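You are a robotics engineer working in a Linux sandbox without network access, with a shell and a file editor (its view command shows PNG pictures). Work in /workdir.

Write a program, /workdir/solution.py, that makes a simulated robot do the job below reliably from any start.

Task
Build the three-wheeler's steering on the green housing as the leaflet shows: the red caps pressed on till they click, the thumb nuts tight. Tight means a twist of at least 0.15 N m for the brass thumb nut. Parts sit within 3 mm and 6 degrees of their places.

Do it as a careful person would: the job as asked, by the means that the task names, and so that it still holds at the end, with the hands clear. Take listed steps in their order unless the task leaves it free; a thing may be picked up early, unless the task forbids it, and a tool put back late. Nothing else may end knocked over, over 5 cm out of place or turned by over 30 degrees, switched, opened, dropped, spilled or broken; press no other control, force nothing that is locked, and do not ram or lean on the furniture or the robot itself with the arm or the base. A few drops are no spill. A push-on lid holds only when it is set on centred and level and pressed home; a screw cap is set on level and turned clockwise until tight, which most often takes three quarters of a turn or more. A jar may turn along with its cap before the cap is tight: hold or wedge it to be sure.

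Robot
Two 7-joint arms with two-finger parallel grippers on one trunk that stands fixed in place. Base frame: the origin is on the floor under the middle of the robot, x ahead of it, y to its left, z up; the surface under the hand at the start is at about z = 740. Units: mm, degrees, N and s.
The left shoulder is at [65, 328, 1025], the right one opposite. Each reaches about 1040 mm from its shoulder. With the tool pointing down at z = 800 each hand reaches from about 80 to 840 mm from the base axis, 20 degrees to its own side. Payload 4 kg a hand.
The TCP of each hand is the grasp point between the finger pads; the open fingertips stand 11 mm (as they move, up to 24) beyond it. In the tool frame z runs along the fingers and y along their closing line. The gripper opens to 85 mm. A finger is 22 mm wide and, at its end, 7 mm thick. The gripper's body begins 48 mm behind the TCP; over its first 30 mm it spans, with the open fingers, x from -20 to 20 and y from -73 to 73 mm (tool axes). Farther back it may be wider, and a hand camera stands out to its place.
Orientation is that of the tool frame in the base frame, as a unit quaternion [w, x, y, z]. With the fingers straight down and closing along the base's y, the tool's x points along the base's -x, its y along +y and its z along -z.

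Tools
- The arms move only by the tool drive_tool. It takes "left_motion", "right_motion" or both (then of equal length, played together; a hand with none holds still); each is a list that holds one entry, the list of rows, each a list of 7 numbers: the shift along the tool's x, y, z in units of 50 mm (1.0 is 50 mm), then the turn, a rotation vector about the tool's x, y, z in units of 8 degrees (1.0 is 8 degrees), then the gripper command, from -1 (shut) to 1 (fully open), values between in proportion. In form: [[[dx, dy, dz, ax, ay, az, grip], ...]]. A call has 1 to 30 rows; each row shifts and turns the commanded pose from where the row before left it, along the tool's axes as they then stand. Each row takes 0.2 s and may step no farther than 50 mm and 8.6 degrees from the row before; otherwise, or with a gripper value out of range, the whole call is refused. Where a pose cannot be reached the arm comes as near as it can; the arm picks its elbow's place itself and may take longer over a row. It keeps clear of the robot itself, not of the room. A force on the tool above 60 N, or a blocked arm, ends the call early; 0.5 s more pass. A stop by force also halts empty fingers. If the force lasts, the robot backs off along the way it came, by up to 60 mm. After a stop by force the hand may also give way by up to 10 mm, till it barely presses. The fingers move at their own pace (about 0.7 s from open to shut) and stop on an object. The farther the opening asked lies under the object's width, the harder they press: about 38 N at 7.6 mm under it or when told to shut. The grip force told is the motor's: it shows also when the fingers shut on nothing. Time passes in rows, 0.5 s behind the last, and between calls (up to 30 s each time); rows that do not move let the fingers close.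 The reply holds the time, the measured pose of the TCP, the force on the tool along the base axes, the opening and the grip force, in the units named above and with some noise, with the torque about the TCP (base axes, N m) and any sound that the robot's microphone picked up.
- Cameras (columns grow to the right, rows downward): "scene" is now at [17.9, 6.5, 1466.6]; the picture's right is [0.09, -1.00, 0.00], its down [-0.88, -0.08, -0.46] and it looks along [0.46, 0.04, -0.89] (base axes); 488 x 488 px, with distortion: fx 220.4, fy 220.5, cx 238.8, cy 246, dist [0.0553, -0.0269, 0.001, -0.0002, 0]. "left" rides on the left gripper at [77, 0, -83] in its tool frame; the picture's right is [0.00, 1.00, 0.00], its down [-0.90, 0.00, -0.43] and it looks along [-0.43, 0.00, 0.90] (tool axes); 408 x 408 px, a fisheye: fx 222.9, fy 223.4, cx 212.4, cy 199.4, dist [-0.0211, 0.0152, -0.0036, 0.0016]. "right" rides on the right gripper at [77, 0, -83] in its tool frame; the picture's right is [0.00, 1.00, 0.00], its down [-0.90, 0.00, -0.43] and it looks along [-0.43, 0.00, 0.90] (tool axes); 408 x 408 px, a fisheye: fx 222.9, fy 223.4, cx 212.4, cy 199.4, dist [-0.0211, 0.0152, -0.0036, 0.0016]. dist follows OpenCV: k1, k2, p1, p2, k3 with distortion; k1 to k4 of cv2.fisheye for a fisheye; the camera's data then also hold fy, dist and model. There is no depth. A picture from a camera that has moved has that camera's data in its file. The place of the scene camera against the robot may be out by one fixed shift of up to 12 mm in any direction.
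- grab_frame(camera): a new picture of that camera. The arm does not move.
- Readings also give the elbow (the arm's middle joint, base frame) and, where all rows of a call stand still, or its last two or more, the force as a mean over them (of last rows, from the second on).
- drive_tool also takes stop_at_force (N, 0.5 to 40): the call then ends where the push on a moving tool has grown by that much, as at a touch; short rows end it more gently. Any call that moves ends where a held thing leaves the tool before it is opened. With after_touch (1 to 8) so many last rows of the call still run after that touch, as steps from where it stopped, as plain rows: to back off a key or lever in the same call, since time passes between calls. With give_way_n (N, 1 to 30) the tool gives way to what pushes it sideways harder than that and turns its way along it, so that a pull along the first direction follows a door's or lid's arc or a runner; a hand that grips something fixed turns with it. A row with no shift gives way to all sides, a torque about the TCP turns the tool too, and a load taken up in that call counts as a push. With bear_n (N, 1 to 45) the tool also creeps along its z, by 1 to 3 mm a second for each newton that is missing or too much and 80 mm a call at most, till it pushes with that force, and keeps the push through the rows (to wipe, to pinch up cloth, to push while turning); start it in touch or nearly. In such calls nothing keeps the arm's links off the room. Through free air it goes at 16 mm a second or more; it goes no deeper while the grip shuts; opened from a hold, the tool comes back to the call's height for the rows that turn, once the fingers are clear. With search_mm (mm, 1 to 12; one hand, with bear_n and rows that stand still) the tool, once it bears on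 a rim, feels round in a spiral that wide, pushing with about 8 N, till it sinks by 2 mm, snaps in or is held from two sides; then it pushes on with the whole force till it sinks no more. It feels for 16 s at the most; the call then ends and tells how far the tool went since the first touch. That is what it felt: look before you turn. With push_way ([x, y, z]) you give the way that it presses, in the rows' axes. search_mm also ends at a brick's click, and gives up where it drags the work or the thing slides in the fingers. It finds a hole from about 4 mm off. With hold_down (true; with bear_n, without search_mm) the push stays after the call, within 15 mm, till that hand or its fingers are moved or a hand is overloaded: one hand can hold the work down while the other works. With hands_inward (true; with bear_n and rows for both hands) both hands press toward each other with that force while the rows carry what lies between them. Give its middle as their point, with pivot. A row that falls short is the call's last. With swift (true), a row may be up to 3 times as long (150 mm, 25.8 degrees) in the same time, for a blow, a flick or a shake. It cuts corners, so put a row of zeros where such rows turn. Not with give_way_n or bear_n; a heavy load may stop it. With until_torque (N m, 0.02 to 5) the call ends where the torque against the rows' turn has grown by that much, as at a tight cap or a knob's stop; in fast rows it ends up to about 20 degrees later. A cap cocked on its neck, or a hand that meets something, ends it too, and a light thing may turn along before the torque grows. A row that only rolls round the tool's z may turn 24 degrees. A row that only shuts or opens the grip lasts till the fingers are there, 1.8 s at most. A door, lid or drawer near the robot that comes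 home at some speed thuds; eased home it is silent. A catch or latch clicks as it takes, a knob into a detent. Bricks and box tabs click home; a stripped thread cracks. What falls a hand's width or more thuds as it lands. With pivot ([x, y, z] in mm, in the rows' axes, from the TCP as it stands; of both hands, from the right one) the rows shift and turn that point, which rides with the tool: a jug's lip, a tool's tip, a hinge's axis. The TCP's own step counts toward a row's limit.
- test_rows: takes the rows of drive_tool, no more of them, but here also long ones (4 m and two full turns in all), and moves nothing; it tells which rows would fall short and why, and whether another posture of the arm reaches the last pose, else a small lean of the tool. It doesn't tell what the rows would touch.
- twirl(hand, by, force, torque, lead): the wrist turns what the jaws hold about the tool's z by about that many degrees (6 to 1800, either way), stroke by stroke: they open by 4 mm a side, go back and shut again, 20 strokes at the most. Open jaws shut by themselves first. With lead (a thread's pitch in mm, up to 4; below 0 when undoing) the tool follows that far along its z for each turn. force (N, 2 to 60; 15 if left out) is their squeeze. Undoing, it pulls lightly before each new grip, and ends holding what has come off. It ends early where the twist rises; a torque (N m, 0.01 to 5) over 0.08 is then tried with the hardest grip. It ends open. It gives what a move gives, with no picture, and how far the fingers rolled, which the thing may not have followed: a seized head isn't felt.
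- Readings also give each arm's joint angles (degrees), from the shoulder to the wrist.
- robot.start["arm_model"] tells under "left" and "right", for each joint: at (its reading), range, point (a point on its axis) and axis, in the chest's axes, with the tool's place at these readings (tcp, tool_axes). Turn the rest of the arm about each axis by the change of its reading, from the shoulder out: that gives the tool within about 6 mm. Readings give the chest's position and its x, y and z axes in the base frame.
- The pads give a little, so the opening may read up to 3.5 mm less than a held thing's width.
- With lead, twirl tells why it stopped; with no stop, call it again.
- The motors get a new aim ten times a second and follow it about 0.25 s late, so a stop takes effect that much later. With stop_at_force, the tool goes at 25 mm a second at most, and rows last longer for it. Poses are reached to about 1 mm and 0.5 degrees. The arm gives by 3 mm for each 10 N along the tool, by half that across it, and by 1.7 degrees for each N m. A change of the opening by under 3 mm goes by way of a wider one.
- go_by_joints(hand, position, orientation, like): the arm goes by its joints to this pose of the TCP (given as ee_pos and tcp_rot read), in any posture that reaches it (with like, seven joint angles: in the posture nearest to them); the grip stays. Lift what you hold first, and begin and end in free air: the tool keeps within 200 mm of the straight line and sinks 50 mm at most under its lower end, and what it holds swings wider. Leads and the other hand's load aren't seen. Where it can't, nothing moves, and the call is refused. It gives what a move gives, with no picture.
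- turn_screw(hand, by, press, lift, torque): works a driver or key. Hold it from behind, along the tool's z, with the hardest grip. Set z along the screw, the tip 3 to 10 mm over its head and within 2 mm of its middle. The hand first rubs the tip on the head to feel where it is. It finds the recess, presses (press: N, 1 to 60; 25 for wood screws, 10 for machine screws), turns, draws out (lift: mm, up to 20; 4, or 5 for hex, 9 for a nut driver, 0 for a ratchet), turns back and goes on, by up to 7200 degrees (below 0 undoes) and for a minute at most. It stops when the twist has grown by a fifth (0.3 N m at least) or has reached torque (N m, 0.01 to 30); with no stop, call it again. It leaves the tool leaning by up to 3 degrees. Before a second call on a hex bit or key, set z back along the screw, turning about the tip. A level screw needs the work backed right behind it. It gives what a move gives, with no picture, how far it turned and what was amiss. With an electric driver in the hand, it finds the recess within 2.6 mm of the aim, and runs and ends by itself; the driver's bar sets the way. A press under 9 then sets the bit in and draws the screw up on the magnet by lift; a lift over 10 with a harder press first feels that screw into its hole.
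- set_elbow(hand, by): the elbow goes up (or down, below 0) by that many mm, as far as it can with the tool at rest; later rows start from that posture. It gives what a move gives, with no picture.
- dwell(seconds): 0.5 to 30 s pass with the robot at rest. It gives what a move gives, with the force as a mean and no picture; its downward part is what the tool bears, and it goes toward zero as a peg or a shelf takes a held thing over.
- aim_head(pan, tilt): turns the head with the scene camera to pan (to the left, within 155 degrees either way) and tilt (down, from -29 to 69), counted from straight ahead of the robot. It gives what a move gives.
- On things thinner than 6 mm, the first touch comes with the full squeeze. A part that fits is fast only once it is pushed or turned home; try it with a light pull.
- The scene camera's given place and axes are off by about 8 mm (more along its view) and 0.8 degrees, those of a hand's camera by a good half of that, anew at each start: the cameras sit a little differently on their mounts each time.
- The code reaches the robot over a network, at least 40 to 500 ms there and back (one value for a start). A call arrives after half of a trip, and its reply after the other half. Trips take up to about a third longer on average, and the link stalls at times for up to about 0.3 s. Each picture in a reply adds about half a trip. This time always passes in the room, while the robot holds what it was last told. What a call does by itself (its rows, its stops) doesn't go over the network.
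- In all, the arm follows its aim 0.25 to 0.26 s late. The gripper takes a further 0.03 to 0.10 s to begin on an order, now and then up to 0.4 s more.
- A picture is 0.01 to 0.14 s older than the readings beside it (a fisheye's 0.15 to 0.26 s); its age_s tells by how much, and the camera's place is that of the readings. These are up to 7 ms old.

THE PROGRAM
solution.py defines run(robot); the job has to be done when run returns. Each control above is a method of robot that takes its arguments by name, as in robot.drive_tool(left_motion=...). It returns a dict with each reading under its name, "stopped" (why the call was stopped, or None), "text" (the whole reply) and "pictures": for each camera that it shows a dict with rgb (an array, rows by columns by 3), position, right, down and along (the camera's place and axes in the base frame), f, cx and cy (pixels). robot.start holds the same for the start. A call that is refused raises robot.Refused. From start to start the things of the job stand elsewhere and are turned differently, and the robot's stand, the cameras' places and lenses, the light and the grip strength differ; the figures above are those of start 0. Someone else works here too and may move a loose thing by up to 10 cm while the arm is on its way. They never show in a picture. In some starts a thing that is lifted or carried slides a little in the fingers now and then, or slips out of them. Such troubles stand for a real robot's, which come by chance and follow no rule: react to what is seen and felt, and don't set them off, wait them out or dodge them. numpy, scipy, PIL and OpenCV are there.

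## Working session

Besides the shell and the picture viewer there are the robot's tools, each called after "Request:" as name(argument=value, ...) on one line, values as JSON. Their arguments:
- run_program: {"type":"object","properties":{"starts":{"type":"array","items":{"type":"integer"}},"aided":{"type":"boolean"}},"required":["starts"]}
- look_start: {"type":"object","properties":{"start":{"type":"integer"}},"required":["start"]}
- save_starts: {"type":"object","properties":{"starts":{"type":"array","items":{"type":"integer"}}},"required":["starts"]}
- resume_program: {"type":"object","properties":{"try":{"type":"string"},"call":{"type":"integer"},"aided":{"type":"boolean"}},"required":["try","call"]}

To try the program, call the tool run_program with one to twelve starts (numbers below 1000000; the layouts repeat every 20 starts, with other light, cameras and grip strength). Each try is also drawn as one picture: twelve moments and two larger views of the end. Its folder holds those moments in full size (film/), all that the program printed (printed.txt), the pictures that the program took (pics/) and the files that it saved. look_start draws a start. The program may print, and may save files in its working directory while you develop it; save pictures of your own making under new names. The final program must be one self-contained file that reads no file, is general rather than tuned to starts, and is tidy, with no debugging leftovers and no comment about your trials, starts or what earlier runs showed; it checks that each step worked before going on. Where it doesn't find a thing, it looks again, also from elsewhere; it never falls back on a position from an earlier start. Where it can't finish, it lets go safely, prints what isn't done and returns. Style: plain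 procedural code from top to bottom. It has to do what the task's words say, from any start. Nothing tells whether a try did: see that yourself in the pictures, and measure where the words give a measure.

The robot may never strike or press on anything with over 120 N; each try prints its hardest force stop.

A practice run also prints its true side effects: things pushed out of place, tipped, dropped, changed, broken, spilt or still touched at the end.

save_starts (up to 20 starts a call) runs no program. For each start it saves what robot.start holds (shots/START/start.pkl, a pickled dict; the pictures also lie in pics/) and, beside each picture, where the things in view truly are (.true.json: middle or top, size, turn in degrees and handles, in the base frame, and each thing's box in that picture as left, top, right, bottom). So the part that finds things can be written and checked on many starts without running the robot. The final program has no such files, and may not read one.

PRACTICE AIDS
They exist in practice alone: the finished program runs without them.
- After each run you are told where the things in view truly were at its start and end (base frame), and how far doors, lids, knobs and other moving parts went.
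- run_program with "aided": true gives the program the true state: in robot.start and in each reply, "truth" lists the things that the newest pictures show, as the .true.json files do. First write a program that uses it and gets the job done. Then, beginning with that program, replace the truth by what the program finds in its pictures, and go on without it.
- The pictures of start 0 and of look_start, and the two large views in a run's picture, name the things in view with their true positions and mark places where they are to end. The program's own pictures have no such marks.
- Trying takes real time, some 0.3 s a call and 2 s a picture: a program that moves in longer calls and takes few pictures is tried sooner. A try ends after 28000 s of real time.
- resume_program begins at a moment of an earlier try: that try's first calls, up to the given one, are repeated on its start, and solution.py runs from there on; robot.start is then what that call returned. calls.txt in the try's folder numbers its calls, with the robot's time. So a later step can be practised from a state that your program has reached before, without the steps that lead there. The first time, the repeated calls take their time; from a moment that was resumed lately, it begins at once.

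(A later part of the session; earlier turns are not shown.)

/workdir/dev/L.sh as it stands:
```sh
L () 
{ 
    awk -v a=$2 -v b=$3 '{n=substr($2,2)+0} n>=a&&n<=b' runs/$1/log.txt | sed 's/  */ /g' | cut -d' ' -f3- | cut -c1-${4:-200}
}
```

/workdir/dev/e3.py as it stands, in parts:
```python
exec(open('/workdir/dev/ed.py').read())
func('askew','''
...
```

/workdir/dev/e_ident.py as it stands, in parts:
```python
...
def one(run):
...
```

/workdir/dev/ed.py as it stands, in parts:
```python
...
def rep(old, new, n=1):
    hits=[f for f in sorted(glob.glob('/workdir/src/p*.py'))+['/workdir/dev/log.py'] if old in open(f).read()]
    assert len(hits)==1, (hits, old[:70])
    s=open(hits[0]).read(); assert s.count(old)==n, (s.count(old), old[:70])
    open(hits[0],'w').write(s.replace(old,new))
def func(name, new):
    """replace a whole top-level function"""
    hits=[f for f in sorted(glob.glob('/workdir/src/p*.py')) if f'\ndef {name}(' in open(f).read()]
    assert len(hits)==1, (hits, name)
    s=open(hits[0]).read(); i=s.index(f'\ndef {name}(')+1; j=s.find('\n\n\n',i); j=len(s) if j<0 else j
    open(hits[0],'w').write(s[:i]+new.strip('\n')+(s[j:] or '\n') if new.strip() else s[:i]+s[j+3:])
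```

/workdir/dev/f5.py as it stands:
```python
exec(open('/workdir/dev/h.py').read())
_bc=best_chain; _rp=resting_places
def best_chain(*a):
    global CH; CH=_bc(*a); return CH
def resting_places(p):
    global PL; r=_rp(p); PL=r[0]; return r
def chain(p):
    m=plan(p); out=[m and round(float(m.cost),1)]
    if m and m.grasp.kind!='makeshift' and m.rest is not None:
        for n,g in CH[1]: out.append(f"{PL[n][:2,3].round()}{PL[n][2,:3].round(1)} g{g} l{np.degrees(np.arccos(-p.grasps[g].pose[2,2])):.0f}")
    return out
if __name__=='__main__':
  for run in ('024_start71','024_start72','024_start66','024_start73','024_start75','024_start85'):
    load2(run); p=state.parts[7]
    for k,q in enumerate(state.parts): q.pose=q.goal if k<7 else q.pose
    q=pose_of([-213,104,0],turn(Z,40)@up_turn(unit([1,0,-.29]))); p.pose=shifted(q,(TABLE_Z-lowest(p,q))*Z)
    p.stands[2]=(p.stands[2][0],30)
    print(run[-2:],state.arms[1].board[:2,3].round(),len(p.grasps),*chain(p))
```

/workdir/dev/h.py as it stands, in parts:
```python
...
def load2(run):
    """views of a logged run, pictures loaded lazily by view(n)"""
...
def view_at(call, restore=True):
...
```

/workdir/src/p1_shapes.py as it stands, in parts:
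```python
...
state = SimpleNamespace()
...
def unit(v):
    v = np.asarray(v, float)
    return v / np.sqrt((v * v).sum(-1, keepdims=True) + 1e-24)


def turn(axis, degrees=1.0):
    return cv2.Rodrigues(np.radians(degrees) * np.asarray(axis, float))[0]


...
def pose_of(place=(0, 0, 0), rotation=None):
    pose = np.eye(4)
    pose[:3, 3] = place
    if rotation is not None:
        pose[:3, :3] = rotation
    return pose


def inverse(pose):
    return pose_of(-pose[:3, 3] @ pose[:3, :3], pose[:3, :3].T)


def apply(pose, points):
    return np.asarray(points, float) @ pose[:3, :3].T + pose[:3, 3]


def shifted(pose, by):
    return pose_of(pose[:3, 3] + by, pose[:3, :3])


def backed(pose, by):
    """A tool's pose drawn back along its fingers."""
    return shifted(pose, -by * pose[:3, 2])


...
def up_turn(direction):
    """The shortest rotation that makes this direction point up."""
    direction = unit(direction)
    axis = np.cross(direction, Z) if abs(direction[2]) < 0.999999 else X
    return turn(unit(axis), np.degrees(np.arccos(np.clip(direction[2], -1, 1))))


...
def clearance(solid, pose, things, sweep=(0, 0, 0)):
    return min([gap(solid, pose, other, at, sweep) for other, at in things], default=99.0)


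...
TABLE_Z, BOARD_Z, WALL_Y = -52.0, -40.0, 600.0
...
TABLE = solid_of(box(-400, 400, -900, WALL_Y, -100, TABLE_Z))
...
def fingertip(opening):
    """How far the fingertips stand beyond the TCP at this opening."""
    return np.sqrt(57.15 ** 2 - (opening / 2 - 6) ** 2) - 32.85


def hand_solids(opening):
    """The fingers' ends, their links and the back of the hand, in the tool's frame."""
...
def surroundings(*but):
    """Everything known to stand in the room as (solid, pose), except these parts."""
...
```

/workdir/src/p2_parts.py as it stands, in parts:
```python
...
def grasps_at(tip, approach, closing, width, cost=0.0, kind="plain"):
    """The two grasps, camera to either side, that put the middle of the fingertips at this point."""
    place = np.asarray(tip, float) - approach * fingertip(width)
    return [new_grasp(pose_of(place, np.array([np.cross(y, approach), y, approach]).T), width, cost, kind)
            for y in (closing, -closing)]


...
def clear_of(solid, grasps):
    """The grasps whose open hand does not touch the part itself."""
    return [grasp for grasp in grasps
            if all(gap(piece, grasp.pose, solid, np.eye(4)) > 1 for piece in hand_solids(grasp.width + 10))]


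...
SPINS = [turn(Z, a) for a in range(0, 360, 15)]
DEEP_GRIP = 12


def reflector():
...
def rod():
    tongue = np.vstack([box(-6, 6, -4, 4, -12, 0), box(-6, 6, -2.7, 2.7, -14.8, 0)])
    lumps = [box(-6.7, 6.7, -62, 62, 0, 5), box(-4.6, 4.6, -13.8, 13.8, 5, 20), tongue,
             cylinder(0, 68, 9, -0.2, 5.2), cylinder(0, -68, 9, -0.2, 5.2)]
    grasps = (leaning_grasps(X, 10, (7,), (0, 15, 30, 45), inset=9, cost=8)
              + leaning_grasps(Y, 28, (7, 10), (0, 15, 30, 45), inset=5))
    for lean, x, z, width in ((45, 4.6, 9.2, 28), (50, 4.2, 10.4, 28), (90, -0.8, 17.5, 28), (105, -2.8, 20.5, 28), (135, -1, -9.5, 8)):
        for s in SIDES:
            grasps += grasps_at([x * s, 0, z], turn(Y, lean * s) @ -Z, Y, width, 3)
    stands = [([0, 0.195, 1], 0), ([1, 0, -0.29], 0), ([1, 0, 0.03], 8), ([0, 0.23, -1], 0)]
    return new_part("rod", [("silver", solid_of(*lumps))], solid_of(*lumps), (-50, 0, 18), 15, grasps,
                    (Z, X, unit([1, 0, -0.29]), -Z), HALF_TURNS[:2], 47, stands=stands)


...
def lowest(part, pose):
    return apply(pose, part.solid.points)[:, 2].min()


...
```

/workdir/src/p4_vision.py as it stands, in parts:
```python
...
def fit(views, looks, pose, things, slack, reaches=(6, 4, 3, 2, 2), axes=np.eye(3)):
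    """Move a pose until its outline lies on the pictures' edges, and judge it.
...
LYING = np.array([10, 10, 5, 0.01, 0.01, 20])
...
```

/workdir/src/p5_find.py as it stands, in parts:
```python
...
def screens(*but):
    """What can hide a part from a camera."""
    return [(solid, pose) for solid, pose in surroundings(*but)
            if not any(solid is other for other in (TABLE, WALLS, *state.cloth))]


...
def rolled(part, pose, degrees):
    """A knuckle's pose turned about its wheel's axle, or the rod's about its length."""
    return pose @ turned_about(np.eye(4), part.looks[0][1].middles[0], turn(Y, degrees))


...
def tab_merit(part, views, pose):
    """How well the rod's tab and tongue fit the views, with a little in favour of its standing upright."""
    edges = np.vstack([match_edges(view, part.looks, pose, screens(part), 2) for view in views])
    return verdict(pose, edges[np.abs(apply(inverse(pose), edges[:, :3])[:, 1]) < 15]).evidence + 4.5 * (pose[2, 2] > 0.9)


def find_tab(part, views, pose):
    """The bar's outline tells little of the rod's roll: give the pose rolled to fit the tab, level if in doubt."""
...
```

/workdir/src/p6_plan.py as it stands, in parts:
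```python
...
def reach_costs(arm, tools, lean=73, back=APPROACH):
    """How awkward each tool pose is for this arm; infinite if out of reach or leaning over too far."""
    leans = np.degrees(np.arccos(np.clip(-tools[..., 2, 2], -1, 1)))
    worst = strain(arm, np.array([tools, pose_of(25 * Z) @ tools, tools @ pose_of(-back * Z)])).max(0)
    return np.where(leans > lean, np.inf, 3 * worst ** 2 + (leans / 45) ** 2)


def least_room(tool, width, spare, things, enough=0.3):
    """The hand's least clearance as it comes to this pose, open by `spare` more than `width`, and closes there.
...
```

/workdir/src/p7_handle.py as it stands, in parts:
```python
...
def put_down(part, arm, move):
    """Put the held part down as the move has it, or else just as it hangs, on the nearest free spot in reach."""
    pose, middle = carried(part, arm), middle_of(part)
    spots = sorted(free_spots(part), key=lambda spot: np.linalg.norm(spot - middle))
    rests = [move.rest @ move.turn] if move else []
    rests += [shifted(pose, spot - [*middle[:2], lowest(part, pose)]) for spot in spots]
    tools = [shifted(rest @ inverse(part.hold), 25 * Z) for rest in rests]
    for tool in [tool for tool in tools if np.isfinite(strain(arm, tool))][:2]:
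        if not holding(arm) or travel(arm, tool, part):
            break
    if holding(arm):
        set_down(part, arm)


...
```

```bash
cd /workdir && source dev/L.sh; L 025_start71 105 175 220; cat dev/h.py | head -80; cat dev/f1.py
```

```text
#113 examined rod [ 14.6 469.3 -42.4] True
#113 ? rod [ 14.7 468.6 -42.1] tilt 109 [ 0.9 -0. -0.3] truth [ 14.1 468.1 -41.4] err [ 0.5 0.5 -0.7] tilt 106 yaw 180.00
#113 TEST: stand [ 96. 0. -27.9]
#113 MOVE left 28 plain cost 17.88 stand 0 tool [ 0. 0.1 -1. ] rest ([ 15. 472.4 -41.9] [ 1. 0. -0.3])
#116 recheck 0.63 46.42 [-0.2 0. 0. ]
#125 gripped 27.90 28 [-0.7 0.4 1.1]
#127 hold 0.55 23.48 [ 0.1 -0. -0.6 -0. 1.2 -0.1] slid 0.56 25.24 [ 0.1 -0. -0.7 -0. 1.3 -0.1]
#127 intool rod [-15.7 0.6 16.2] err [-0.5 -0.6 0.4] tilt 108 106
#129 set down [ 14.6 472.2 -41.3] 0.52
#131 ===== rod 3
#140 examined rod [ 14.6 469.8 -42. ] True
#140 ? rod [ 14.5 469.7 -42.2] tilt 109 [ 0.9 -0. -0.3] truth [ 14.1 469.1 -41.4] err [ 0.4 0.7 -0.8] tilt 106 yaw 180.00
#140 TEST: stand [ 96. 0. -27.9]
#140 MOVE left 28 plain cost 17.91 stand 0 tool [ 0. 0.1 -1. ] rest ([ 15. 472.4 -41.9] [ 1. 0. -0.3])
#142 recheck 0.64 47.78 [-0.3 -0.4 0. ]
#150 gripped 27.90 28 [ 0.3 -0. -0.5]
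#152 hold 0.54 21.20 [ 0.1 0.1 0.2 0. 0.6 -0.1] slid 0.54 21.79 [-0.1 0. 0.3 -0. 0.7 -0.2]
#152 intool rod [-15.8 -0.1 15.9] err [-0. 0.2 0.4] tilt 108 106
#154 set down [ 15.4 471.9 -41.3] 0.55
#156 ===== rod 4
#172 examined rod [ 15.4 469.5 -42. ] True
#172 ? rod [ 15.3 469.2 -42. ] tilt 109 [ 0.9 -0. -0.3] truth [ 15.1 469.1 -41.4] err [ 0.2 0.2 -0.7] tilt 106 yaw 180.00
#172 TEST: stand [ 96. 0. -27.9]
#172 MOVE left 28 plain cost 17.86 stand 0 tool [ 0. 0.1 -1. ] rest ([ 15. 472.4 -41.9] [ 1. 0. -0.3])
#175 recheck 0.61 41.71 [-0. -0.1 0. ]
import pickle, json, glob, sys, time, os
for _f in sorted(glob.glob('/workdir/src/p*.py')): exec(compile(open(_f).read(), _f, 'exec'))
np.set_printoptions(suppress=True, precision=2, linewidth=170)
def boot(s):
    st = pickle.load(open(f'/workdir/shots/{s%20}/start.pkl', 'rb'))
    wake(SimpleNamespace(start=st, aim_head=lambda **k: st, grab_frame=lambda **k: st))
def pngview(f):
    p = json.load(open(f[:-4] + '.json')); arm = state.arms[1 if 'left' in f else -1]
    axes = Rotation.from_matrix(np.array([p[k] for k in ("right", "down", "along")]).T).as_matrix()
    R = axes @ Rotation.from_matrix(np.array([[0, 1, 0], [-.903, 0, -.43], [-.43, 0, .903]])).as_matrix()
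    raw = pose_of(np.array(p['position']) - R @ [77, 0, -83], R)
    v = SimpleNamespace(arm=arm, rgb=cv2.imread(f)[..., ::-1].astype(np.float32), maps={}, axes=axes, raw_tool=raw, opening=85,
        focal=np.array([p['f'], p['fy']]), centre=np.array([p['cx'], p['cy']]), dist=np.array(p['dist']))
    if arm.lens is None: arm.lens = (np.array(p["position"]) - raw[:3, 3]) @ axes
    place_camera(v); return v
def draw(view, items, things=[], sc=2, crop=None, text=''):
    im = cv2.resize(np.ascontiguousarray(view.rgb[..., ::-1]).astype(np.uint8), None, fx=sc, fy=sc, interpolation=cv2.INTER_CUBIC)
    for looks, pose in items:
        e = match_edges(view, looks, pose, things, 2)
        for p, ok, d in zip(project(view, e[:, :3]), e[:, 7], e[:, 6]):
            cv2.circle(im, tuple(np.round((p + .5) * sc - .5).astype(int).tolist()), 1 if sc > 2 else 0, (255, 255, 0) if ok and abs(d) < 1 else (255, 0, 255), -1)
    if crop:
        looks, pose = items[0]; c = (project(view, apply(pose, looks[0][1].middles[0])) + .5) * sc
        im = cv2.getRectSubPix(im, (int(crop * sc), int(crop * sc)), (float(c[0]), float(c[1])))
    cv2.putText(im, text, (3, 12), 0, .4, (255, 255, 255), 1)
    return im
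def sheet(ims, cols, f='/workdir/pics/m.png'):
    h = max(i.shape[0] for i in ims); w = max(i.shape[1] for i in ims)
    ims = [cv2.copyMakeBorder(i, 0, h - i.shape[0], 0, w - i.shape[1], 0) for i in ims]
    while len(ims) % cols: ims.append(ims[0] * 0)
    cv2.imwrite(f, np.vstack([np.hstack(ims[i:i + cols]) for i in range(0, len(ims), cols)]))
def load(run):
    d = pickle.load(open(f'{run}/data.pkl', 'rb')); boot(int(run.split('start')[1]))
    state.arms = d['arms']; vs = []
    for p in d['views']:
        v = SimpleNamespace(**p); v.arm = state.arms[v.side]; v.rgb = v.rgb.astype(np.float32); v.maps = {}; place_camera(v); vs.append(v)
    for a in state.arms.values(): balance_colours(a, [v for v in vs if v.arm is a and v.tag == 'cal']); adjust_mount(a, [v for v in vs if v.arm is a and v.tag in ('cal','over')]); [place_camera(v) for v in vs]
    for t in d['truth']: t['c'] = apply(inverse(state.arms[1].board), t['centre'])
    return vs, d['truth']
RUNS = sorted(glob.glob('/workdir/runs/011*'))
def raw(v, sc=1, text=''): return draw(v, [], sc=sc, text=text)
def note(*a): pass
def mark(*a): pass
def delta(frame, a, b): return np.r_[(b[:3, 3] - a[:3, 3]) @ frame[:3, :3], turn_vector(b[:3, :3] @ a[:3, :3].T) @ frame[:3, :3]]
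def load2(run):
    """views of a logged run, pictures loaded lazily by view(n)"""
    global D, RUN
    RUN = glob.glob(f'/workdir/runs/{run}')[-1]
    D = pickle.load(open(f'{RUN}/data.pkl', 'rb')); boot(int(RUN.split('start')[1]))
    state.arms, state.cloth, state.housing = D['arms'], D['cloth'], D['housing']
    for p, (pose, fitted) in zip(state.parts, D['parts']): p.pose, p.fitted = pose, fitted
    D['files'] = sorted([f for f in glob.glob(f'{RUN}/pics/*.png') if not os.path.basename(f).startswith('000_')], key=lambda f: int(os.path.basename(f).split('_')[0]))
    return D
def view_at(call, restore=True):
    p = min(D['views'], key=lambda v: abs(v['call'] - call))
    v = SimpleNamespace(**p); v.arm = state.arms[v.side]; v.maps = {}; v.n = [q is p for q in D['views']].index(True)
    v.rgb = cv2.imread(D['files'][v.pic - 1])[..., ::-1].astype(np.float32); place_camera(v)
    if restore:
        state.housing = v.housing
        for part, pose in zip(state.parts, v.poses): part.pose = pose
    for t in v.truth: t['c'] = apply(inverse(v.arm.board), t['centre'])
    return v
def marked(call, sc=3, crop=130):
    v = view_at(call); ms = [m for m in D['marks'] if m['n'] == v.n]
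    if not ms: return raw(v, text=str(v.call))
    m = ms[-1]; state.housing = m['housing']
    for part, pose in zip(state.parts, m['poses']): part.pose = pose
    p = state.parts[m['part']]
    return draw(v, [(p.looks, p.pose)], screens(p), sc=sc, crop=crop, text=str(v.call))
exec(open('/workdir/dev/h.py').read())
import re
def note(*a): print('   ',*a)
def show(p,tag):
    t=time.time(); m=plan(p)
    print(tag,p.name,middle_of(p).round(),p.pose[2,:3].round(1),m and (m.arm.name,m.grasp.kind,round(m.grasp.width,1),round(float(m.cost),1),(m.pose@m.grasp.pose)[:3,2].round(1), m.choice.round(1) if m.grasp.kind=='makeshift' else None if m.rest is None else (m.rest[:3,3].round(),m.rest[2,:3].round(1),(m.rest@m.turn@m.grasp.pose)[:3,2].round(1))),round(time.time()-t),flush=True)
for run,k,c in (('024_start66',12,9999),('024_start72',9,9999),('024_start73',9,9999),('024_start78',9,9999),('024_start74',8,620),('024_start79',5,397),('024_start71',7,413),('024_start71',7,443),('024_start72',7,524),('024_start66',7,544),('024_start66',7,512)):
    load2(run)
    if c<9999: view_at(c)
    show(state.parts[k],run[-2:])
```

```bash
cd /workdir && export OMP_NUM_THREADS=1 OPENBLAS_NUM_THREADS=1 && cat > dev/f6.py <<'E'
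__name__='x'
exec(open('/workdir/dev/f5.py').read())
for run,c in (('025_start71',142),('025_start62',150),('025_start62',260),('025_start67',250),('025_start65',330)):
    load2(run); v=view_at(c); p=state.parts[7]
    print(run,v.call,p.pose[:3,3].round(1),p.pose[2,:3].round(2),*chain(p))
    ch=CH[1]
    if len(ch)>1:
        n,g=ch[1]; gr=p.grasps[g]
        for tag,pose in (('plan',PL[n]),('real',p.pose)):
            for t in p.turns:
                tool=pose@t@gr.pose
                print('  ',tag,pose[:3,3].round(1),pose[:3,1].round(2),tool[:3,2].round(2),[round(float(reach_costs(a,tool)),1) for a in state.arms.values()],[round(float(least_room(tool,gr.width,s,surroundings(p),-99)),1) for s in (16,4.5)])
E
python3 dev/f6.py; sed -n 1,120p src/p3_motion.py
```

```text
025_start71 142 [ 14.5 472.2 -41.4] [ 0.94 -0.   -0.33] 17.9 [ 15. 472.][ 1.   0.  -0.3] g54 l105 [ 15. 472.][ 1.   0.  -0.3] g47 l50 [-215.  200.][0.  0.2 1. ] g47 l50 [-215.  200.][0.  0.2 1. ] g26 l0
   plan [ 15.  472.4 -41.9] [-1.  0.  0.] [ 0.    0.83 -0.56] [2.8, inf] [2.5, 2.4]
   plan [ 15.  472.4 -41.9] [-1.  0.  0.] [0.   0.4  0.91] [inf, inf] [-88.1, -86.8]
   real [ 14.5 472.2 -41.4] [-1.  0. -0.] [ 0.    0.86 -0.51] [3.2, inf] [-3.6, -3.6]
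   real [ 14.5 472.2 -41.4] [-1.  0. -0.] [0.   0.36 0.93] [inf, inf] [-89.3, -88.0]
025_start62 150 [ 16.5 472.6 -41.8] [ 0.96  0.   -0.28] 10.2 [-215.  100.][0.  0.2 1. ] g47 l50 [-215.  100.][0.  0.2 1. ] g26 l0
   plan [-215.5  100.   -37. ] [-0.98  0.    0.19] [-0.19  0.   -0.98] [0.1, 2.9] [15.2, 16.4]
   plan [-215.5  100.   -37. ] [-0.98  0.    0.19] [-0.19  0.   -0.98] [0.1, 2.9] [15.2, 16.4]
   real [ 16.5 472.6 -41.8] [-1. -0.  0.] [-0.    0.96  0.28] [inf, inf] [-68.9, -68.9]
   real [ 16.5 472.6 -41.8] [-1. -0.  0.] [-0.    0.96  0.28] [inf, inf] [-68.9, -68.9]
025_start62 261 [ 15.2 473.2 -41.5] [ 0.96 -0.   -0.28] 10.2 [-215.  100.][0.  0.2 1. ] g47 l50 [-215.  100.][0.  0.2 1. ] g26 l0
   plan [-215.5  100.   -37. ] [-0.98  0.    0.19] [-0.19  0.   -0.98] [0.1, 2.9] [15.2, 16.4]
   plan [-215.5  100.   -37. ] [-0.98  0.    0.19] [-0.19  0.   -0.98] [0.1, 2.9] [15.2, 16.4]
   real [ 15.2 473.2 -41.5] [-1.  0. -0.] [0.   0.96 0.28] [inf, inf] [-68.8, -68.8]
   real [ 15.2 473.2 -41.5] [-1.  0. -0.] [0.   0.96 0.28] [inf, inf] [-68.8, -68.8]
025_start67 248 [-228.7 -220.3  -41.3] [ 0.96 -0.   -0.28] 21.0 [-217.  -99.][ 1.   0.  -0.3] g59 l135 [-217.  -99.][ 1.   0.  -0.3] g47 l50 [-215. -400.][0.  0.2 1. ] g47 l50 [-215. -400.][0.  0.2 1. ] g26 l0
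   plan [-217.1  -98.8  -41.9] [-0.5  -0.87  0.  ] [-0.72  0.42 -0.56] [inf, 4.3] [2.5, 2.4]
   plan [-217.1  -98.8  -41.9] [-0.5  -0.87  0.  ] [-0.35  0.2   0.91] [inf, inf] [-88.1, -86.8]
   real [-228.7 -220.3  -41.3] [-0.87  0.49 -0.  ] [ 0.41  0.73 -0.55] [inf, inf] [3.5, 2.8]
   real [-228.7 -220.3  -41.3] [-0.87  0.49 -0.  ] [0.19 0.35 0.92] [inf, inf] [-87.8, -86.5]
025_start65 330 [-216.5  -98.6  -40.5] [ 0.96  0.01 -0.28] 12.0 [-215. -400.][0.  0.2 1. ] g48 l50 [-215. -400.][0.  0.2 1. ] g26 l0
   plan [-215.5 -400.   -37. ] [-0.98  0.    0.19] [-0.19  0.   -0.98] [inf, 0.1] [15.2, 17.8]
   plan [-215.5 -400.   -37. ] [-0.98  0.    0.19] [-0.19  0.   -0.98] [inf, 0.1] [15.2, 17.8]
   real [-216.5  -98.6  -40.5] [-0.5  -0.87  0.01] [-0.83  0.48  0.28] [inf, inf] [-70.4, -70.4]
   real [-216.5  -98.6  -40.5] [-0.5  -0.87  0.01] [-0.83  0.48  0.28] [inf, inf] [-70.4, -70.4]
# ---------------------------------------------------------------- the arms

def make_arm(name, side):
    """Work out the arm's measures by turning the maker's model to its zero posture."""
    model = state.robot.start["arm_model"][name]
    moved, points, axes = pose_of(state.robot.start["chest position"]), [], []
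    for at, point, axis in zip(model["at"], model["point"], model["axis"]):
        points.append(apply(moved, point))
        axes.append(moved[:3, :3] @ axis)
        moved = moved @ turned_about(np.eye(4), np.array(point), turn(unit(axis), -at))
    heights = [points[1][2], points[3][2], points[5][2], apply(moved, model["tcp"])[2]]
    arm = SimpleNamespace(name=name, side=side, shoulder=np.array([*points[0][:2], heights[0]]),
                          links=np.diff(heights), signs=np.sign(np.sum(axes, axis=1)),
                          board=np.eye(4), opening=85.0, lens=None, lens_turn=np.eye(3), tint=np.ones(3))
    arm.aim = tool_pose(arm)
    arm.home = pose_of([340, 340 * side, 1000], turn(Z, -130 * side) @ turn(Y, 180))
    return arm


def tool_pose(arm):
    w, x, y, z = state.reading[arm.name + "_tcp_rot"]
    rotation = Rotation.from_quat([x, y, z, w]).as_matrix()
    return inverse(arm.board) @ pose_of(state.reading[arm.name + "_ee_pos"], rotation)


def opening_of(arm):
    return state.reading[arm.name + "_opening"]


def joints_of(arm):
    return np.array(state.reading[arm.name + "_joint angles"]) * arm.signs


def set_board(arm, board):
    """Take `board`, a pose in the present frame, as the board's frame from now on."""
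    arm.board = arm.board @ board
    arm.aim, arm.home = inverse(board) @ arm.aim, inverse(board) @ arm.home


def wrist_from_shoulder(arm, poses):
    return poses[..., :3, 3] - poses[..., :3, 2] * arm.links[2] - apply(inverse(arm.board), arm.shoulder)


def joints_for(arm, poses):
    """The joint angles that reach a pose, or each of many, with the elbow straight up."""
    upper, fore, _ = arm.links
    wrist = wrist_from_shoulder(arm, poses) @ arm.board[:3, :3].T
    span = np.clip(np.linalg.norm(wrist, axis=-1), 150, upper + fore - 0.1)
    swing = np.arctan2(wrist[..., 1], wrist[..., 0])
    lean = np.arccos(unit(wrist)[..., 2]) - np.arccos((upper ** 2 + span ** 2 - fore ** 2) / (2 * upper * span))
    bend = np.arccos((span ** 2 - upper ** 2 - fore ** 2) / (2 * upper * fore))
    hinge = np.stack([-np.sin(swing), np.cos(swing), 0 * swing], -1)
    forearm = np.stack([np.cos(swing) * np.sin(lean + bend), np.sin(swing) * np.sin(lean + bend), np.cos(lean + bend)], -1)
    m = np.stack([np.cross(hinge, forearm), hinge, forearm], -2) @ arm.board[:3, :3] @ poses[..., :3, :3]
    return np.degrees([swing, lean, 0 * swing, bend, np.arctan2(m[..., 1, 2], m[..., 0, 2]),
                       np.arccos(np.clip(m[..., 2, 2], -1, 1)), np.arctan2(-m[..., 2, 1], m[..., 2, 0])])


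def pose_for(arm, joints):
    pose = pose_of(arm.shoulder)
    for joint, axis, length in zip(joints, (Z, Y) * 4, (0, 0, arm.links[0], 0, arm.links[1], 0, arm.links[2])):
        pose = pose @ pose_of(length * Z, turn(axis, joint))
    return inverse(arm.board) @ pose @ pose_of(rotation=turn(Z, 180))


def strain(arm, poses):
    """0 for a pose in easy reach, up to 1 near the limits, infinite beyond them.

    The limits are those of the joints, and the room left to the trunk, the other arm and the wall.
    """
    q = joints_for(arm, poses)
    room = [q[3] - 13, 138 - q[3], 115 - abs(q[4]), q[5] - 14, 112 - q[5], (158 - abs(q[6])) / 2]
    for behind in (0, arm.links[2]):
        place = poses[..., :3, 3] - behind * poses[..., :3, 2]
        x, y, _ = np.moveaxis(apply(arm.board, place), -1, 0)
        room += [(arm.side * y + 70 + 0.8 * np.maximum(x - 340, 0)) / 6, (x - 170) / 3]
    room = np.min(room + [WALL_Y - 80 - place[..., 1]], axis=0)
    return np.where(room < 0, np.inf, np.clip(1 - room / 18, 0, 1))


def within_reach(arm, pose):
    """The pose, drawn level toward the shoulder as far as the arm's length asks."""
    wrist = wrist_from_shoulder(arm, pose)
    level = np.sqrt(max((arm.links[0] + arm.links[1] - 8) ** 2 - wrist[2] ** 2, 1))
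    return shifted(pose, -unit(wrist * [1, 1, 0]) * max(0, np.hypot(*wrist[:2]) - level))


def nearest_arm(place):
    return min(state.arms.values(), key=lambda arm: np.linalg.norm(apply(arm.board, place) - arm.shoulder))


def drive(arm, poses, step=45.0, pause=0, openings=None, **options):
    """Move through these poses in straight lines. False if the robot stopped on the way."""
    rows, aims = [], [arm.aim]
    for pose, opening in zip(poses, openings or [arm.opening] * len(poses)):
        start = aims[-1]
        shift, roll = pose[:3, 3] - start[:3, 3], turn_vector(start[:3, :3].T @ pose[:3, :3])
        count = int(max(np.linalg.norm(shift) / step, np.linalg.norm(roll) / 8.4)) + 1
        for _ in range(count):
            move = shift @ aims[-1][:3, :3] / count
            rows.append([*move / 50, *roll / count / 8, np.clip(opening / 42.5 - 1, -1, 1)])
            aims.append(aims[-1] @ pose_of(move, turn(roll / count)))
        arm.opening = opening
    rows += [[0] * 6 + rows[-1][6:]] * pause
    aims += aims[-1:] * pause
    for first in range(0, len(rows), 30):
        motion = {arm.name + "_motion": [np.array(rows[first:first + 30], float).tolist()]}
        state.reading = state.robot.drive_tool(**motion, **options)
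        state.sounds += [line for line in state.reading["text"].splitlines() if line.startswith("heard")]
        arm.aim, now = aims[min(first + 30, len(rows))], tool_pose(arm)
        if "lies on the row's line" in (state.reading["stopped"] or ""):
            way = unit(arm.aim[:3, 3] - aims[first][:3, 3])
            arm.aim = shifted(arm.aim, way * (way @ (now[:3, 3] - arm.aim[:3, 3])))
        astray = distance(arm.aim, now) > 9 or angle(arm.aim, now) > 3
        if astray and not options and not state.reading["stopped"]: note("ASTRAY:", delta(np.eye(4), arm.aim, now), len(rows), joints_of(arm), state.reading["text"].splitlines()[0][:200])  #D
        if astray or distance(aims[0], now) > 60 or "bear_n" in options or "measured one" in (state.reading["stopped"] or ""):
            arm.aim = now
        if astray or state.reading["stopped"]:
            return False
    return True
```

```bash
cd /workdir && export OMP_NUM_THREADS=1 OPENBLAS_NUM_THREADS=1 && cat > dev/f7.py <<'E'
__name__='x'
exec(open('/workdir/dev/f5.py').read())
load2('025_start71'); p=state.parts[7]
bare=[(TABLE,pose_of(-TABLE_Z*Z))]
G=np.array([[x,0,z] for x in np.arange(-4.75,5,.5) for z in np.arange(5.25,20,.5)])
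for lean in (45,50,55,60,65):
  best=[]
  for x in np.arange(0,8,.4):
    for z in np.arange(7,18,.4):
      for gr in grasps_at([x,0,z],turn(Y,lean)@-Z,Y,28,3)[:1]:
        if not clear_of(p.solid,[gr]): continue
        rest=pose_of(rotation=up_turn(unit([1,0,-.29]))); rest=shifted(rest,-lowest(p,rest)*Z)
        tool=rest@gr.pose
        room=clearance(hand_solids(28+5.5)[0],tool,bare); r2=clearance(hand_solids(26)[0],backed(tool,1),bare)
        if min(room,r2)<1.0: continue
        q=apply(inverse(gr.pose),G); area=((abs(q[:,0])<11)&(q[:,2]<fingertip(28)-1)).sum()/4
        best.append((area,round(x,1),round(z,1),round(room,1)))
  print(lean,sorted(best)[::-1][:4])
for g in (44,45,46,47,48,49):
    gr=p.grasps[g]; q=apply(inverse(gr.pose),G); print(g,gr.pose[:3,2].round(2),((abs(q[:,0])<11)&(q[:,2]<fingertip(28)-1)).sum()/4)
E
python3 dev/f7.py; source dev/L.sh; L 025_start62 100 330 200 | grep "? rod\|MOVE\|gripped\|hold"; sed -n '/^def find_tab/,/^def examine/p' src/p5_find.py
```

```text
45 [(np.float64(60.0), np.float64(3.2), np.float64(8.6), np.float64(1.4)), (np.float64(58.5), np.float64(3.6), np.float64(8.2), np.float64(1.9)), (np.float64(57.0), np.float64(3.2), np.float64(9.0), np.float64(1.3)), (np.float64(55.75), np.float64(3.6), np.float64(8.6), np.float64(1.8))]
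50 [(np.float64(52.0), np.float64(2.8), np.float64(9.8), np.float64(1.2)), (np.float64(50.0), np.float64(3.2), np.float64(9.4), np.float64(1.7)), (np.float64(49.0), np.float64(2.8), np.float64(10.2), np.float64(1.1)), (np.float64(48.0), np.float64(3.6), np.float64(9.0), np.float64(2.2))]
55 [(np.float64(39.75), np.float64(3.2), np.float64(10.2), np.float64(2.1)), (np.float64(38.25), np.float64(4.0), np.float64(9.0), np.float64(3.2)), (np.float64(38.0), np.float64(2.8), np.float64(11.0), np.float64(1.5)), (np.float64(37.75), np.float64(3.6), np.float64(9.8), np.float64(2.6))]
60 [(np.float64(28.25), np.float64(2.4), np.float64(12.6), np.float64(1.3)), (np.float64(27.75), np.float64(3.6), np.float64(10.6), np.float64(3.0)), (np.float64(27.25), np.float64(3.2), np.float64(11.4), np.float64(2.4)), (np.float64(26.5), np.float64(2.8), np.float64(12.2), np.float64(1.8))]
65 [(np.float64(17.75), np.float64(4.4), np.float64(10.2), np.float64(4.6)), (np.float64(17.75), np.float64(4.0), np.float64(11.0), np.float64(4.0)), (np.float64(17.5), np.float64(4.8), np.float64(9.4), np.float64(5.2)), (np.float64(17.25), np.float64(2.4), np.float64(14.6), np.float64(1.5))]
44 [ 0.71  0.   -0.71] 42.5
45 [ 0.71  0.   -0.71] 42.5
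46 [-0.77  0.   -0.64] 33.5
47 [-0.77  0.   -0.64] 33.5
48 [ 0.77  0.   -0.64] 33.5
49 [ 0.77  0.   -0.64] 33.5
#117 ? rod [ 16.4 469. -42.7] tilt 109 [ 0.9 -0. -0.3] truth [ 16.4 468.7 -41.6] err [ 0. 0.3 -1.1] tilt 106 yaw -180.00
#117 MOVE left 28 plain cost 17.30 stand 0 tool [-0. 0.1 -1. ] rest ([ 15. 472.4 -41.9] [ 1. 0. -0.3])
#128 gripped 27.80 28 [-0. -0.8 -0.3]
#130 hold 0.49 15.40 [ 0.2 -0. 0.2 -0.2 0.1 -0.1] slid 0.50 15.70 [ 0.2 -0.1 0.2 -0.2 0.2 -0.1]
#150 ? rod [ 16.5 469.7 -42.5] tilt 109 [ 0.9 -0. -0.3] truth [ 16.4 469.7 -41.6] err [ 0.1 -0. -0.9] tilt 106 yaw -180.00
#150 MOVE left 28 plain cost 17.24 stand 0 tool [-0. 0.1 -1. ] rest ([ 15. 472.4 -41.9] [ 1. 0. -0.3])
#157 gripped 28.30 28 [-0.1 -1. -0.7]
#159 hold 0.52 18.86 [ 0.5 -0.1 0.2 -0.1 -0.1 -0.3] slid 0.52 19.07 [ 0.3 -0.1 0.4 -0.1 0.1 -0.3]
#193 ? rod [ 15.5 469.7 -42.8] tilt 106 [ 1. -0. -0.3] truth [ 15.4 469.7 -41.6] err [ 0.1 -0.1 -1.1] tilt 106 yaw 180.00
#193 MOVE left 28 plain cost 10.21 stand 0 tool [ 0. 0.8 -0.6] rest ([-215.5 100. -37. ] [0. 0.2 1. ])
#206 gripped 28.00 28 [ 0.1 -0.4 -0.3]
#208 hold 0.80 101.18 [ 0.2 0.2 2.3 -1.5 6.8 -1.4] slid 0.81 103.00 [-0.6 -0.3 3.3 2.4 5.3 1.5]
#228 ? rod [ 15.4 466.6 -42.3] tilt 109 [ 0.9 -0. -0.3] truth [ 15.4 466.7 -41.6] err [-0. -0.2 -0.7] tilt 106 yaw -179.00
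#228 MOVE left 28 plain cost 17.21 stand 0 tool [-0. 0.1 -1. ] rest ([ 15. 472.4 -41.9] [ 1. 0. -0.3])
#238 gripped 28.00 28 [ 0. 0.1 -0.1]
#240 hold 0.53 21.75 [ 0.2 -0. -0.2 -0.1 -0.2 0.2] slid 0.53 21.81 [ 0.1 -0.1 -0.2 -0.1 -0.1 0.2]
#261 ? rod [ 15.5 470.5 -42.6] tilt 109 [ 0.9 -0. -0.3] truth [ 15.4 470.7 -41.6] err [ 0. -0.3 -1. ] tilt 106 yaw -180.00
#261 MOVE left 28 plain cost 17.27 stand 0 tool [ 0. 0.1 -1. ] rest ([ 15. 472.4 -41.9] [ 1. 0. -0.3])
#272 gripped 28.00 28 [-1.4 -0. 0.1]
#274 hold 0.50 17.11 [ 0.2 -0.1 -0.5 -0.1 0.3 -0.1] slid 0.50 17.03 [ 0.2 -0.1 -0.5 -0.2 0.4 -0.1]
#293 ? rod [ 15.2 469.5 -42.1] tilt 109 [ 0.9 -0. -0.3] truth [ 15.4 469.7 -41.6] err [-0.3 -0.3 -0.5] tilt 106 yaw 180.00
#293 MOVE left 28 plain cost 17.16 stand 0 tool [ 0. 0.1 -1. ] rest ([ 15. 472.4 -41.9] [ 1. 0. -0.3])
#304 gripped 28.10 28 [ 0.5 -0.7 -0.7]
#306 hold 0.53 21.88 [ 0.6 0. 0.6 -0. -0.2 0. ] slid 0.54 22.59 [ 0.4 0. 0.7 -0. -0.1 0. ]
def find_tab(part, views, pose):
    """The bar's outline tells little of the rod's roll: give the pose rolled to fit the tab, level if in doubt."""
    poses = [rolled(part, pose, roll) for roll in range(0, 360, 3)]
    best = poses[gaussian_filter1d([tab_merit(part, views, one) for one in poses], 1, mode="wrap").argmax()]
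    level = rolled(part, pose, np.degrees(np.arctan2(pose[2, 0], pose[2, 2])))
    poses = [fit(views, part.looks, one, screens(part), LYING, (3, 2)).pose for one in (best, level, rolled(part, level, 180))]
    return max(poses, key=lambda one: tab_merit(part, views, one) + 8 * (abs(one[2, 0]) < 0.01))


def find_hole(part, arm, views):
    """A cap's outline is the same from both ends: turn its pose so that its foot is the end with the dark hole."""
    x, y, z = part.pose[:3, 2]
    if abs(z) < 0.7:
        views = views + [look(arm, middle_of(part), 165, np.degrees(np.arctan2(y * s, x * s)), 38) for s in SIDES]
    vote = 0
    for view in views:
        end = np.sign(part.pose[:3, 2] @ (view.eye - middle_of(part)))
        facing = abs(part.pose[:3, 2] @ unit(view.eye - middle_of(part)))
        hole, rim = (apply(part.pose, cylinder(0, 0, radius, 6 * end, 6 * end, 8)) for radius in (1, 5))
        if facing > 0.45 and in_sight(view, hole, screens(part)).all():
            dark, light = (np.median(sample(view.rgb, project(view, ring)[None])[0, :, 0]) for ring in (hole, rim))
            vote += end * facing * (dark / light - 0.85)
            note("hole", end, facing, dark / light)  #D
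    if vote < 0:
        part.pose = part.pose @ pose_of(rotation=turn(Y, 180))


def right_way_round(part, views):
    """Tell the two mirror knuckles apart by their pins; if they were mixed up, swap them and say False."""
    twin = next(other for other in named(part.name) if other is not part)
    own, other = (fit(views, one.looks, pose, screens(part), FREE) for one, pose in ((part, part.pose), (twin, mirrored(part.pose))))
    if twin.fitted or other.evidence < own.evidence + 8:
        return True
    part.pose, twin.pose = None if twin.pose is None else mirrored(twin.pose), other.pose
    return False


def nook_views(arm):
    """Close views over the housing and under its rim, on this arm's side."""
    views = []
    for x, y, z, heading, pitch in ((-40, 30, 5, 150, 50), (-80, 65, -34, 180, 80), (-45, 85, -34, 50, 45),
                                    (-10, 85, -34, 90, 55), (30, 80, -34, 140, 45), (70, 35, -34, 100, 45),
                                    (130, 60, -34, 90, 70), (190, 130, -34, 80, 60)):
        views.append(look(arm, (x, y * arm.side, z), 200, -arm.side * heading, pitch, screens(), views))
    return views


def locate(part):
    """Find the part where it was last seen, or else anywhere on the table, or in the nooks round the housing."""
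    last = np.zeros(3) if part.pose is None else middle_of(part)
    if part.pose is not None and examine(part, np.array([*last[:2], min(last[2], ground(last) + 45)])):
        return True
    first = nearest_arm(last)
    for search in (overview, nook_views):
        for arm in (first, state.arms[-first.side]):
            part.pose = None
            views = search(arm)
            fits = [identify(part, views, place) for place in sightings(part, views)]
            note("SEARCH:", arm.name, search.__name__, [(round(f.share, 2), f.pose[:3, 3]) for f in fits])  #D
            for found in sorted(fits, key=lambda one: -one.share)[:2]:
                part.pose = found.pose
                if found.share > 0.2 and examine(part, middle_of(part)):
                    return True
    part.pose = None
    return False
```

```bash
cd /workdir && source dev/L.sh; for r in runs/025*; do echo $r; grep -A6 "MOVE.*\[0.  0.2 1. \]" $r/log.txt | grep "MOVE\|gripped\|hold\|intool\|REPLAN" | sed 's/  */ /g' | cut -c9-190; done
```

```text
runs/025_start62
193 MOVE left 28 plain cost 10.21 stand 0 tool [ 0. 0.8 -0.6] rest ([-215.5 100. -37. ] [0. 0.2 1. ])
206 gripped 28.00 28 [ 0.1 -0.4 -0.3]
208 hold 0.80 101.18 [ 0.2 0.2 2.3 -1.5 6.8 -1.4] slid 0.81 103.00 [-0.6 -0.3 3.3 2.4 5.3 1.5]
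208 intool rod [ 4.4 -0.3 31. ] err [-1. 0.5 2.8] tilt 113 106
208 REPLAN False (14.92 False)
runs/025_start65
119 MOVE right 28 plain cost 11.90 stand 0 tool [-0.7 0.4 -0.5] rest ([-215.5 -400. -37. ] [0. 0.2 1. ])
134 gripped 27.90 28 [-1.4 0.7 -0.8]
136 hold 0.68 64.96 [ 0.2 0.2 1.8 -1.7 4.1 -1.1] slid 0.75 82.25 [-0.2 0.2 2. -1.7 7.9 -1.2]
136 intool rod [ 2.9 0.3 31.7] err [ 0.5 -0.1 2.2] tilt 113 106
runs/025_start66
155 MOVE right 28 plain cost 11.77 stand 0 tool [-0.7 0.4 -0.6] rest ([-215.5 -400. -37. ] [0. 0.2 1. ])
168 gripped 27.90 28 [ 0.6 -0.6 0.8]
170 hold 0.93 130.78 [ 0.1 0.3 -0.1 -0.1 1.6 -0.2] slid 0.64 63.94 [ 1.3 0.4 0.1 0.1 11.4 -0.1]
170 intool rod [ 3.6 0.3 31.7] err [-0.5 0.1 0.1] tilt 108 106
202 MOVE left 28 plain cost 12.16 stand 0 tool [-0.7 -0.4 -0.6] rest ([-215.4 200.2 -37. ] [0. 0.2 1. ])
218 gripped 27.90 28 [-0.6 0.5 1.1]
220 hold 0.92 130.17 [ 0.2 0.2 0.2 -0.3 0.7 -0.1] slid 0.93 130.78 [ 0.2 0.1 0.1 -0.3 0.7 -0.1]
220 intool rod [ 3.6 -0.2 33.1] err [ 0.3 0.3 -0.3] tilt 107 106
305 MOVE right 28 plain cost 11.80 stand 0 tool [-0.7 0.4 -0.6] rest ([-215.5 -400. -37. ] [0. 0.2 1. ])
313 gripped 28.00 28 [ 0.3 -0.4 0.6]
315 hold 0.90 131.70 [ 0.3 0.3 -0.2 -0.3 2.5 -0.1] slid 0.52 30.07 [ 1.5 0.4 0.1 -0.2 12.5 0. ]
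315 intool rod [ 3.6 -0.5 30.9] err [0.2 0.9 0.6] tilt 109 106
runs/025_start67
264 MOVE right 28 plain cost 12.12 stand 0 tool [-0.7 0.4 -0.5] rest ([-215.5 -400. -37. ] [0. 0.2 1. ])
277 gripped 27.90 28 [0.3 0.6 0.5]
279 hold 0.90 132.52 [-0.2 -0.3 0. -1.2 -0.4 -0.9] slid 0.90 132.52 [-0.2 -0.3 -0. -1.1 -0.4 -0.8]
279 intool rod [ 3.7 0.4 30.8] err [-0.7 -0.7 0.9] tilt 109 106
runs/025_start71
runs/025_start72
229 MOVE left 28 plain cost 12.39 stand 0 tool [-0.7 -0.4 -0.6] rest ([-215.5 300. -37. ] [0. 0.2 1. ])
242 gripped 28.20 28 [ 0.3 -0.1 0.3]
244 hold 0.88 121.03 [ 0.1 0.1 0.4 -0.4 2.1 -0.3] slid 0.78 93.90 [ 0.7 0.1 0.4 -0.3 6.2 -0.3]
244 intool rod [ 2.5 0.3 32.6] err [ 0.6 -0.2 0. ] tilt 108 106
runs/025_start73
137 MOVE right 28 plain cost 10.58 stand 0 tool [-0.7 0.4 -0.6] rest ([-215.5 -400. -37. ] [0. 0.2 1. ])
147 gripped 28.00 28 [-0.8 -1.7 0.8]
149 hold 0.92 128.31 [ 0.6 0.2 0.3 0.1 2.6 -0.4] slid 0.66 62.16 [ 1.8 0.2 0.2 0.3 11.2 -0.3]
149 intool rod [ 4.8 -1.1 33.9] err [-0.6 1.3 -1.5] tilt 109 106
214 MOVE right 28 plain cost 11.48 stand 0 tool [-0.4 0.7 -0.6] rest ([-215.5 -400. -37. ] [0. 0.2 1. ])
227 gripped 28.20 28 [-0. -1.3 1.1]
229 hold 0.56 37.53 [ 0.5 0.4 0.8 -0.8 5.8 -0.5] slid 0.69 67.12 [-0.8 0.6 2.7 -2.3 10.7 -1.7]
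229 intool rod [ 3.4 -0.3 31.8] err [-0.5 0.9 3.3] tilt 117 106
229 REPLAN False (16.35 False)
260 MOVE right 28 plain cost 11.74 stand 0 tool [-0.4 0.7 -0.6] rest ([-215.5 -400. -37. ] [0. 0.2 1. ])
271 gripped 28.00 28 [-1.2 -0.3 -1.4]
273 hold 0.57 39.33 [ 0.7 0.2 0.4 0.2 5.7 -0.1] slid 0.65 58.92 [ 0.7 0.2 0.1 0.3 10.8 0. ]
273 intool rod [ 3.2 -0.3 32.9] err [0.7 0.5 0.1] tilt 112 106
356 MOVE right 28 plain cost 11.14 stand 0 tool [-0.4 0.7 -0.6] rest ([-215.5 -400. -37. ] [0. 0.2 1. ])
366 gripped 27.90 28 [ 0.4 -1.7 -0.6]
368 hold 0.63 54.85 [ 0.1 0.4 1.6 -0.9 6.1 -0.9] slid 0.71 67.25 [-0.6 0.5 2.4 -1.4 10.2 -1.2]
368 intool rod [ 3.2 0. 32.3] err [-0.9 0.5 2.3] tilt 116 106
368 REPLAN False (16.06 False)
397 MOVE left 28 plain cost 9.08 stand 0 tool [-0.6 0.3 -0.8] rest ([ 14.6 470.2 -37. ] [0. 0.2 1. ])
407 gripped 28.10 28 [-0.2 -0.6 2. ]
409 hold 0.58 40.96 [ 0.9 0.3 -1.6 0.2 -0.7 -0.8] slid 0.58 41.63 [ 0.7 0.2 -1.4 0.2 -0.8 -0.8]
409 intool rod [-3. -0.2 31.1] err [ 0.5 0.5 -0.7] tilt 91 91
runs/025_start79
122 MOVE right 28 plain cost 12.21 stand 0 tool [-0.7 0.4 -0.5] rest ([-215.4 -399.8 -37. ] [0. 0.2 1. ])
138 gripped 27.90 28 [ 0.6 -1.5 -1.3]
140 hold 0.64 55.86 [ 1.1 0.3 0.7 0.2 4.6 -0.4] slid 0.68 64.68 [ 1.2 0.3 0.1 0.4 9.1 -0.3]
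140 intool rod [ 3.6 -0.2 32. ] err [1. 0.5 1. ] tilt 114 106
204 MOVE right 28 plain cost 12.20 stand 0 tool [-0.7 0.4 -0.5] rest ([-215.4 -399.8 -37. ] [0. 0.2 1. ])
217 gripped 27.80 28 [-0.3 -0.3 -1.1]
219 hold 0.88 114.95 [ 0.6 0.3 -0.6 -0.4 -0.9 -0.6] slid 0.74 76.97 [ 0.9 0.5 1.2 -1.4 8.9 -1.3]
219 intool rod [ 4.6 -0.1 30.8] err [-0.9 0.5 1.2] tilt 108 106
370 MOVE right 28 plain cost 12.24 stand 0 tool [-0.7 0.4 -0.5] rest ([-215.4 -399.8 -37. ] [0. 0.2 1. ])
382 gripped 28.10 28 [ 1.1 -0.4 -0.6]
384 hold 0.59 45.28 [ 0.8 0.5 0.6 -0.3 4.8 -0.3] slid 0.68 65.66 [ 0.8 0.5 0.2 -0.4 8.9 -0.3]
384 intool rod [ 2.9 -0.5 31.9] err [1.3 1. 0.7] tilt 114 106
```

```bash
cd /workdir && export OMP_NUM_THREADS=1 OPENBLAS_NUM_THREADS=1 && cat > /tmp/e.py <<'E'
exec(open('dev/ed.py').read())
rep('''    for lean, x, z, width in ((45, 4.6, 9.2, 28), (50, 4.2, 10.4, 28), (90, -0.8, 17.5, 28), (105, -2.8, 20.5, 28), (135, -1, -9.5, 8)):
''','''    for lean, x, z, width in ((45, 4.6, 9.2, 28), (50, 4.2, 10.4, 28), (55, 3.9, 10.4, 28),
                              (90, -0.8, 17.5, 28), (105, -2.8, 20.5, 28), (135, -1, -9.5, 8)):
''')
func('find_tab','''def find_tab(part, views, pose):
    """The bar's outline tells little of the rod's roll: give the pose rolled to fit the tab, at rest if in doubt."""
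    level, rolls = rolled(part, pose, np.degrees(np.arctan2(pose[2, 0], pose[2, 2]))), range(-180, 180, 3)
    merits = [tab_merit(part, views, rolled(part, level, roll)) for roll in rolls]
    best = rolls[gaussian_filter1d(merits, 1, mode="wrap").argmax()]
    if abs(abs(best) - ROD_ON_SIDE) < 7:
        best = np.copysign(ROD_ON_SIDE, best)
    poses = [fit(views, part.looks, rolled(part, level, roll), screens(part), LYING, (3, 2)).pose for roll in (best, 0, 180)]
    return max(poses, key=lambda one: tab_merit(part, views, one) + 8 * (abs(one[2, 0]) < 0.01))
''')
rep('DEEP_GRIP = 12\n','DEEP_GRIP = 12\nROD_ON_SIDE = 106\n')
rep('''    stands = [([0, 0.195, 1], 0), ([1, 0, -0.29], 0), ([1, 0, 0.03], 8), ([0, 0.23, -1], 0)]
''','''    on_side = turn(Y, ROD_ON_SIDE) @ Z
    stands = [([0, 0.195, 1], 0), (on_side, 0), ([1, 0, 0.03], 8), ([0, 0.23, -1], 0)]
''')
rep('(Z, X, unit([1, 0, -0.29]), -Z)','(Z, X, on_side, -Z)')
rep('''    rests = [move.rest @ move.turn] if move else []
''','''    rests = [move.rest @ move.turn] if move else []
    if move:
        part.stands = [(up, risk + (unit(up) @ move.rest[2, :3] > 0.999)) for up, risk in part.stands]
''')
rep('''    """Put the held part down as the move has it, or else just as it hangs, on the nearest free spot in reach."""''','''    """Put the held part down as the move has it, or else just as it hangs, on the nearest free spot in reach.

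    A way of standing is liked less each time that it is used, so that no move is made over and over.
    """''')
E
python3 /tmp/e.py; grep -n "^LYING\|^def rolled" -A4 src/p5_find.py | head -20; python3 dev/f5.py; python3 dev/e_ident.py '025*' rod 2>&1 | tail -12
```

```text
134:def rolled(part, pose, degrees):
135-    """A knuckle's pose turned about its wheel's axle, or the rod's about its length."""
136-    return pose @ turned_about(np.eye(4), part.looks[0][1].middles[0], turn(Y, degrees))
137-
138-
71 [586.  36.] 66 18.5 [ 15. 472.][ 1.   0.  -0.3] g54 l90 [ 15. 472.][ 1.   0.  -0.3] g48 l50 [-215.  200.][0.  0.2 1. ] g48 l50 [-215.  200.][0.  0.2 1. ] g26 l0
72 [586. -14.] 66 17.9 [ 15. 472.][ 1.   0.  -0.3] g60 l105 [ 15. 472.][ 1.   0.  -0.3] g47 l50 [-215.  300.][0.  0.2 1. ] g47 l50 [-215.  300.][0.  0.2 1. ] g26 l0
66 [586.  86.] 66 19.3 [ 14. 472.][ 1.   0.  -0.3] g56 l90 [ 14. 472.][ 1.   0.  -0.3] g47 l50 [-215.  200.][0.  0.2 1. ] g47 l50 [-215.  200.][0.  0.2 1. ] g26 l0
73 [636.  86.] 66 17.5 [ 15. 472.][ 1.   0.  -0.3] g58 l105 [ 15. 472.][ 1.   0.  -0.3] g47 l50 [-215. -100.][0.  0.2 1. ] g47 l50 [-215. -100.][0.  0.2 1. ] g26 l0
75 [586.  36.] 66 18.5 [ 15. 472.][ 1.   0.  -0.3] g54 l90 [ 15. 472.][ 1.   0.  -0.3] g47 l50 [-215.  200.][0.  0.2 1. ] g47 l50 [-215.  200.][0.  0.2 1. ] g26 l0
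85 [586.  36.] 66 18.5 [ 15. 472.][ 1.   0.  -0.3] g54 l90 [ 15. 472.][ 1.   0.  -0.3] g48 l50 [-215.  200.][0.  0.2 1. ] g48 l50 [-215.  200.][0.  0.2 1. ] g26 l0
rod 59 share pct [0.54 0.63 0.73] err pct [0.77 1.17 1.3 ] tilt [0.   0.43 3.  ]
   025_start67 152 sh 0.60 ev 115 [-0.22  0.47 -0.72] tilt 106/106 [-226. -116.  -42.]
   025_start67 387 sh 0.58 ev 104 [-0.54  0.   -0.53] tilt 106/106 [-237. -211.  -42.]
   025_start72 204 sh 0.54 ev 76 [ 0.06  0.02 -1.06] tilt 106/106 [-241.  199.  -42.]
```

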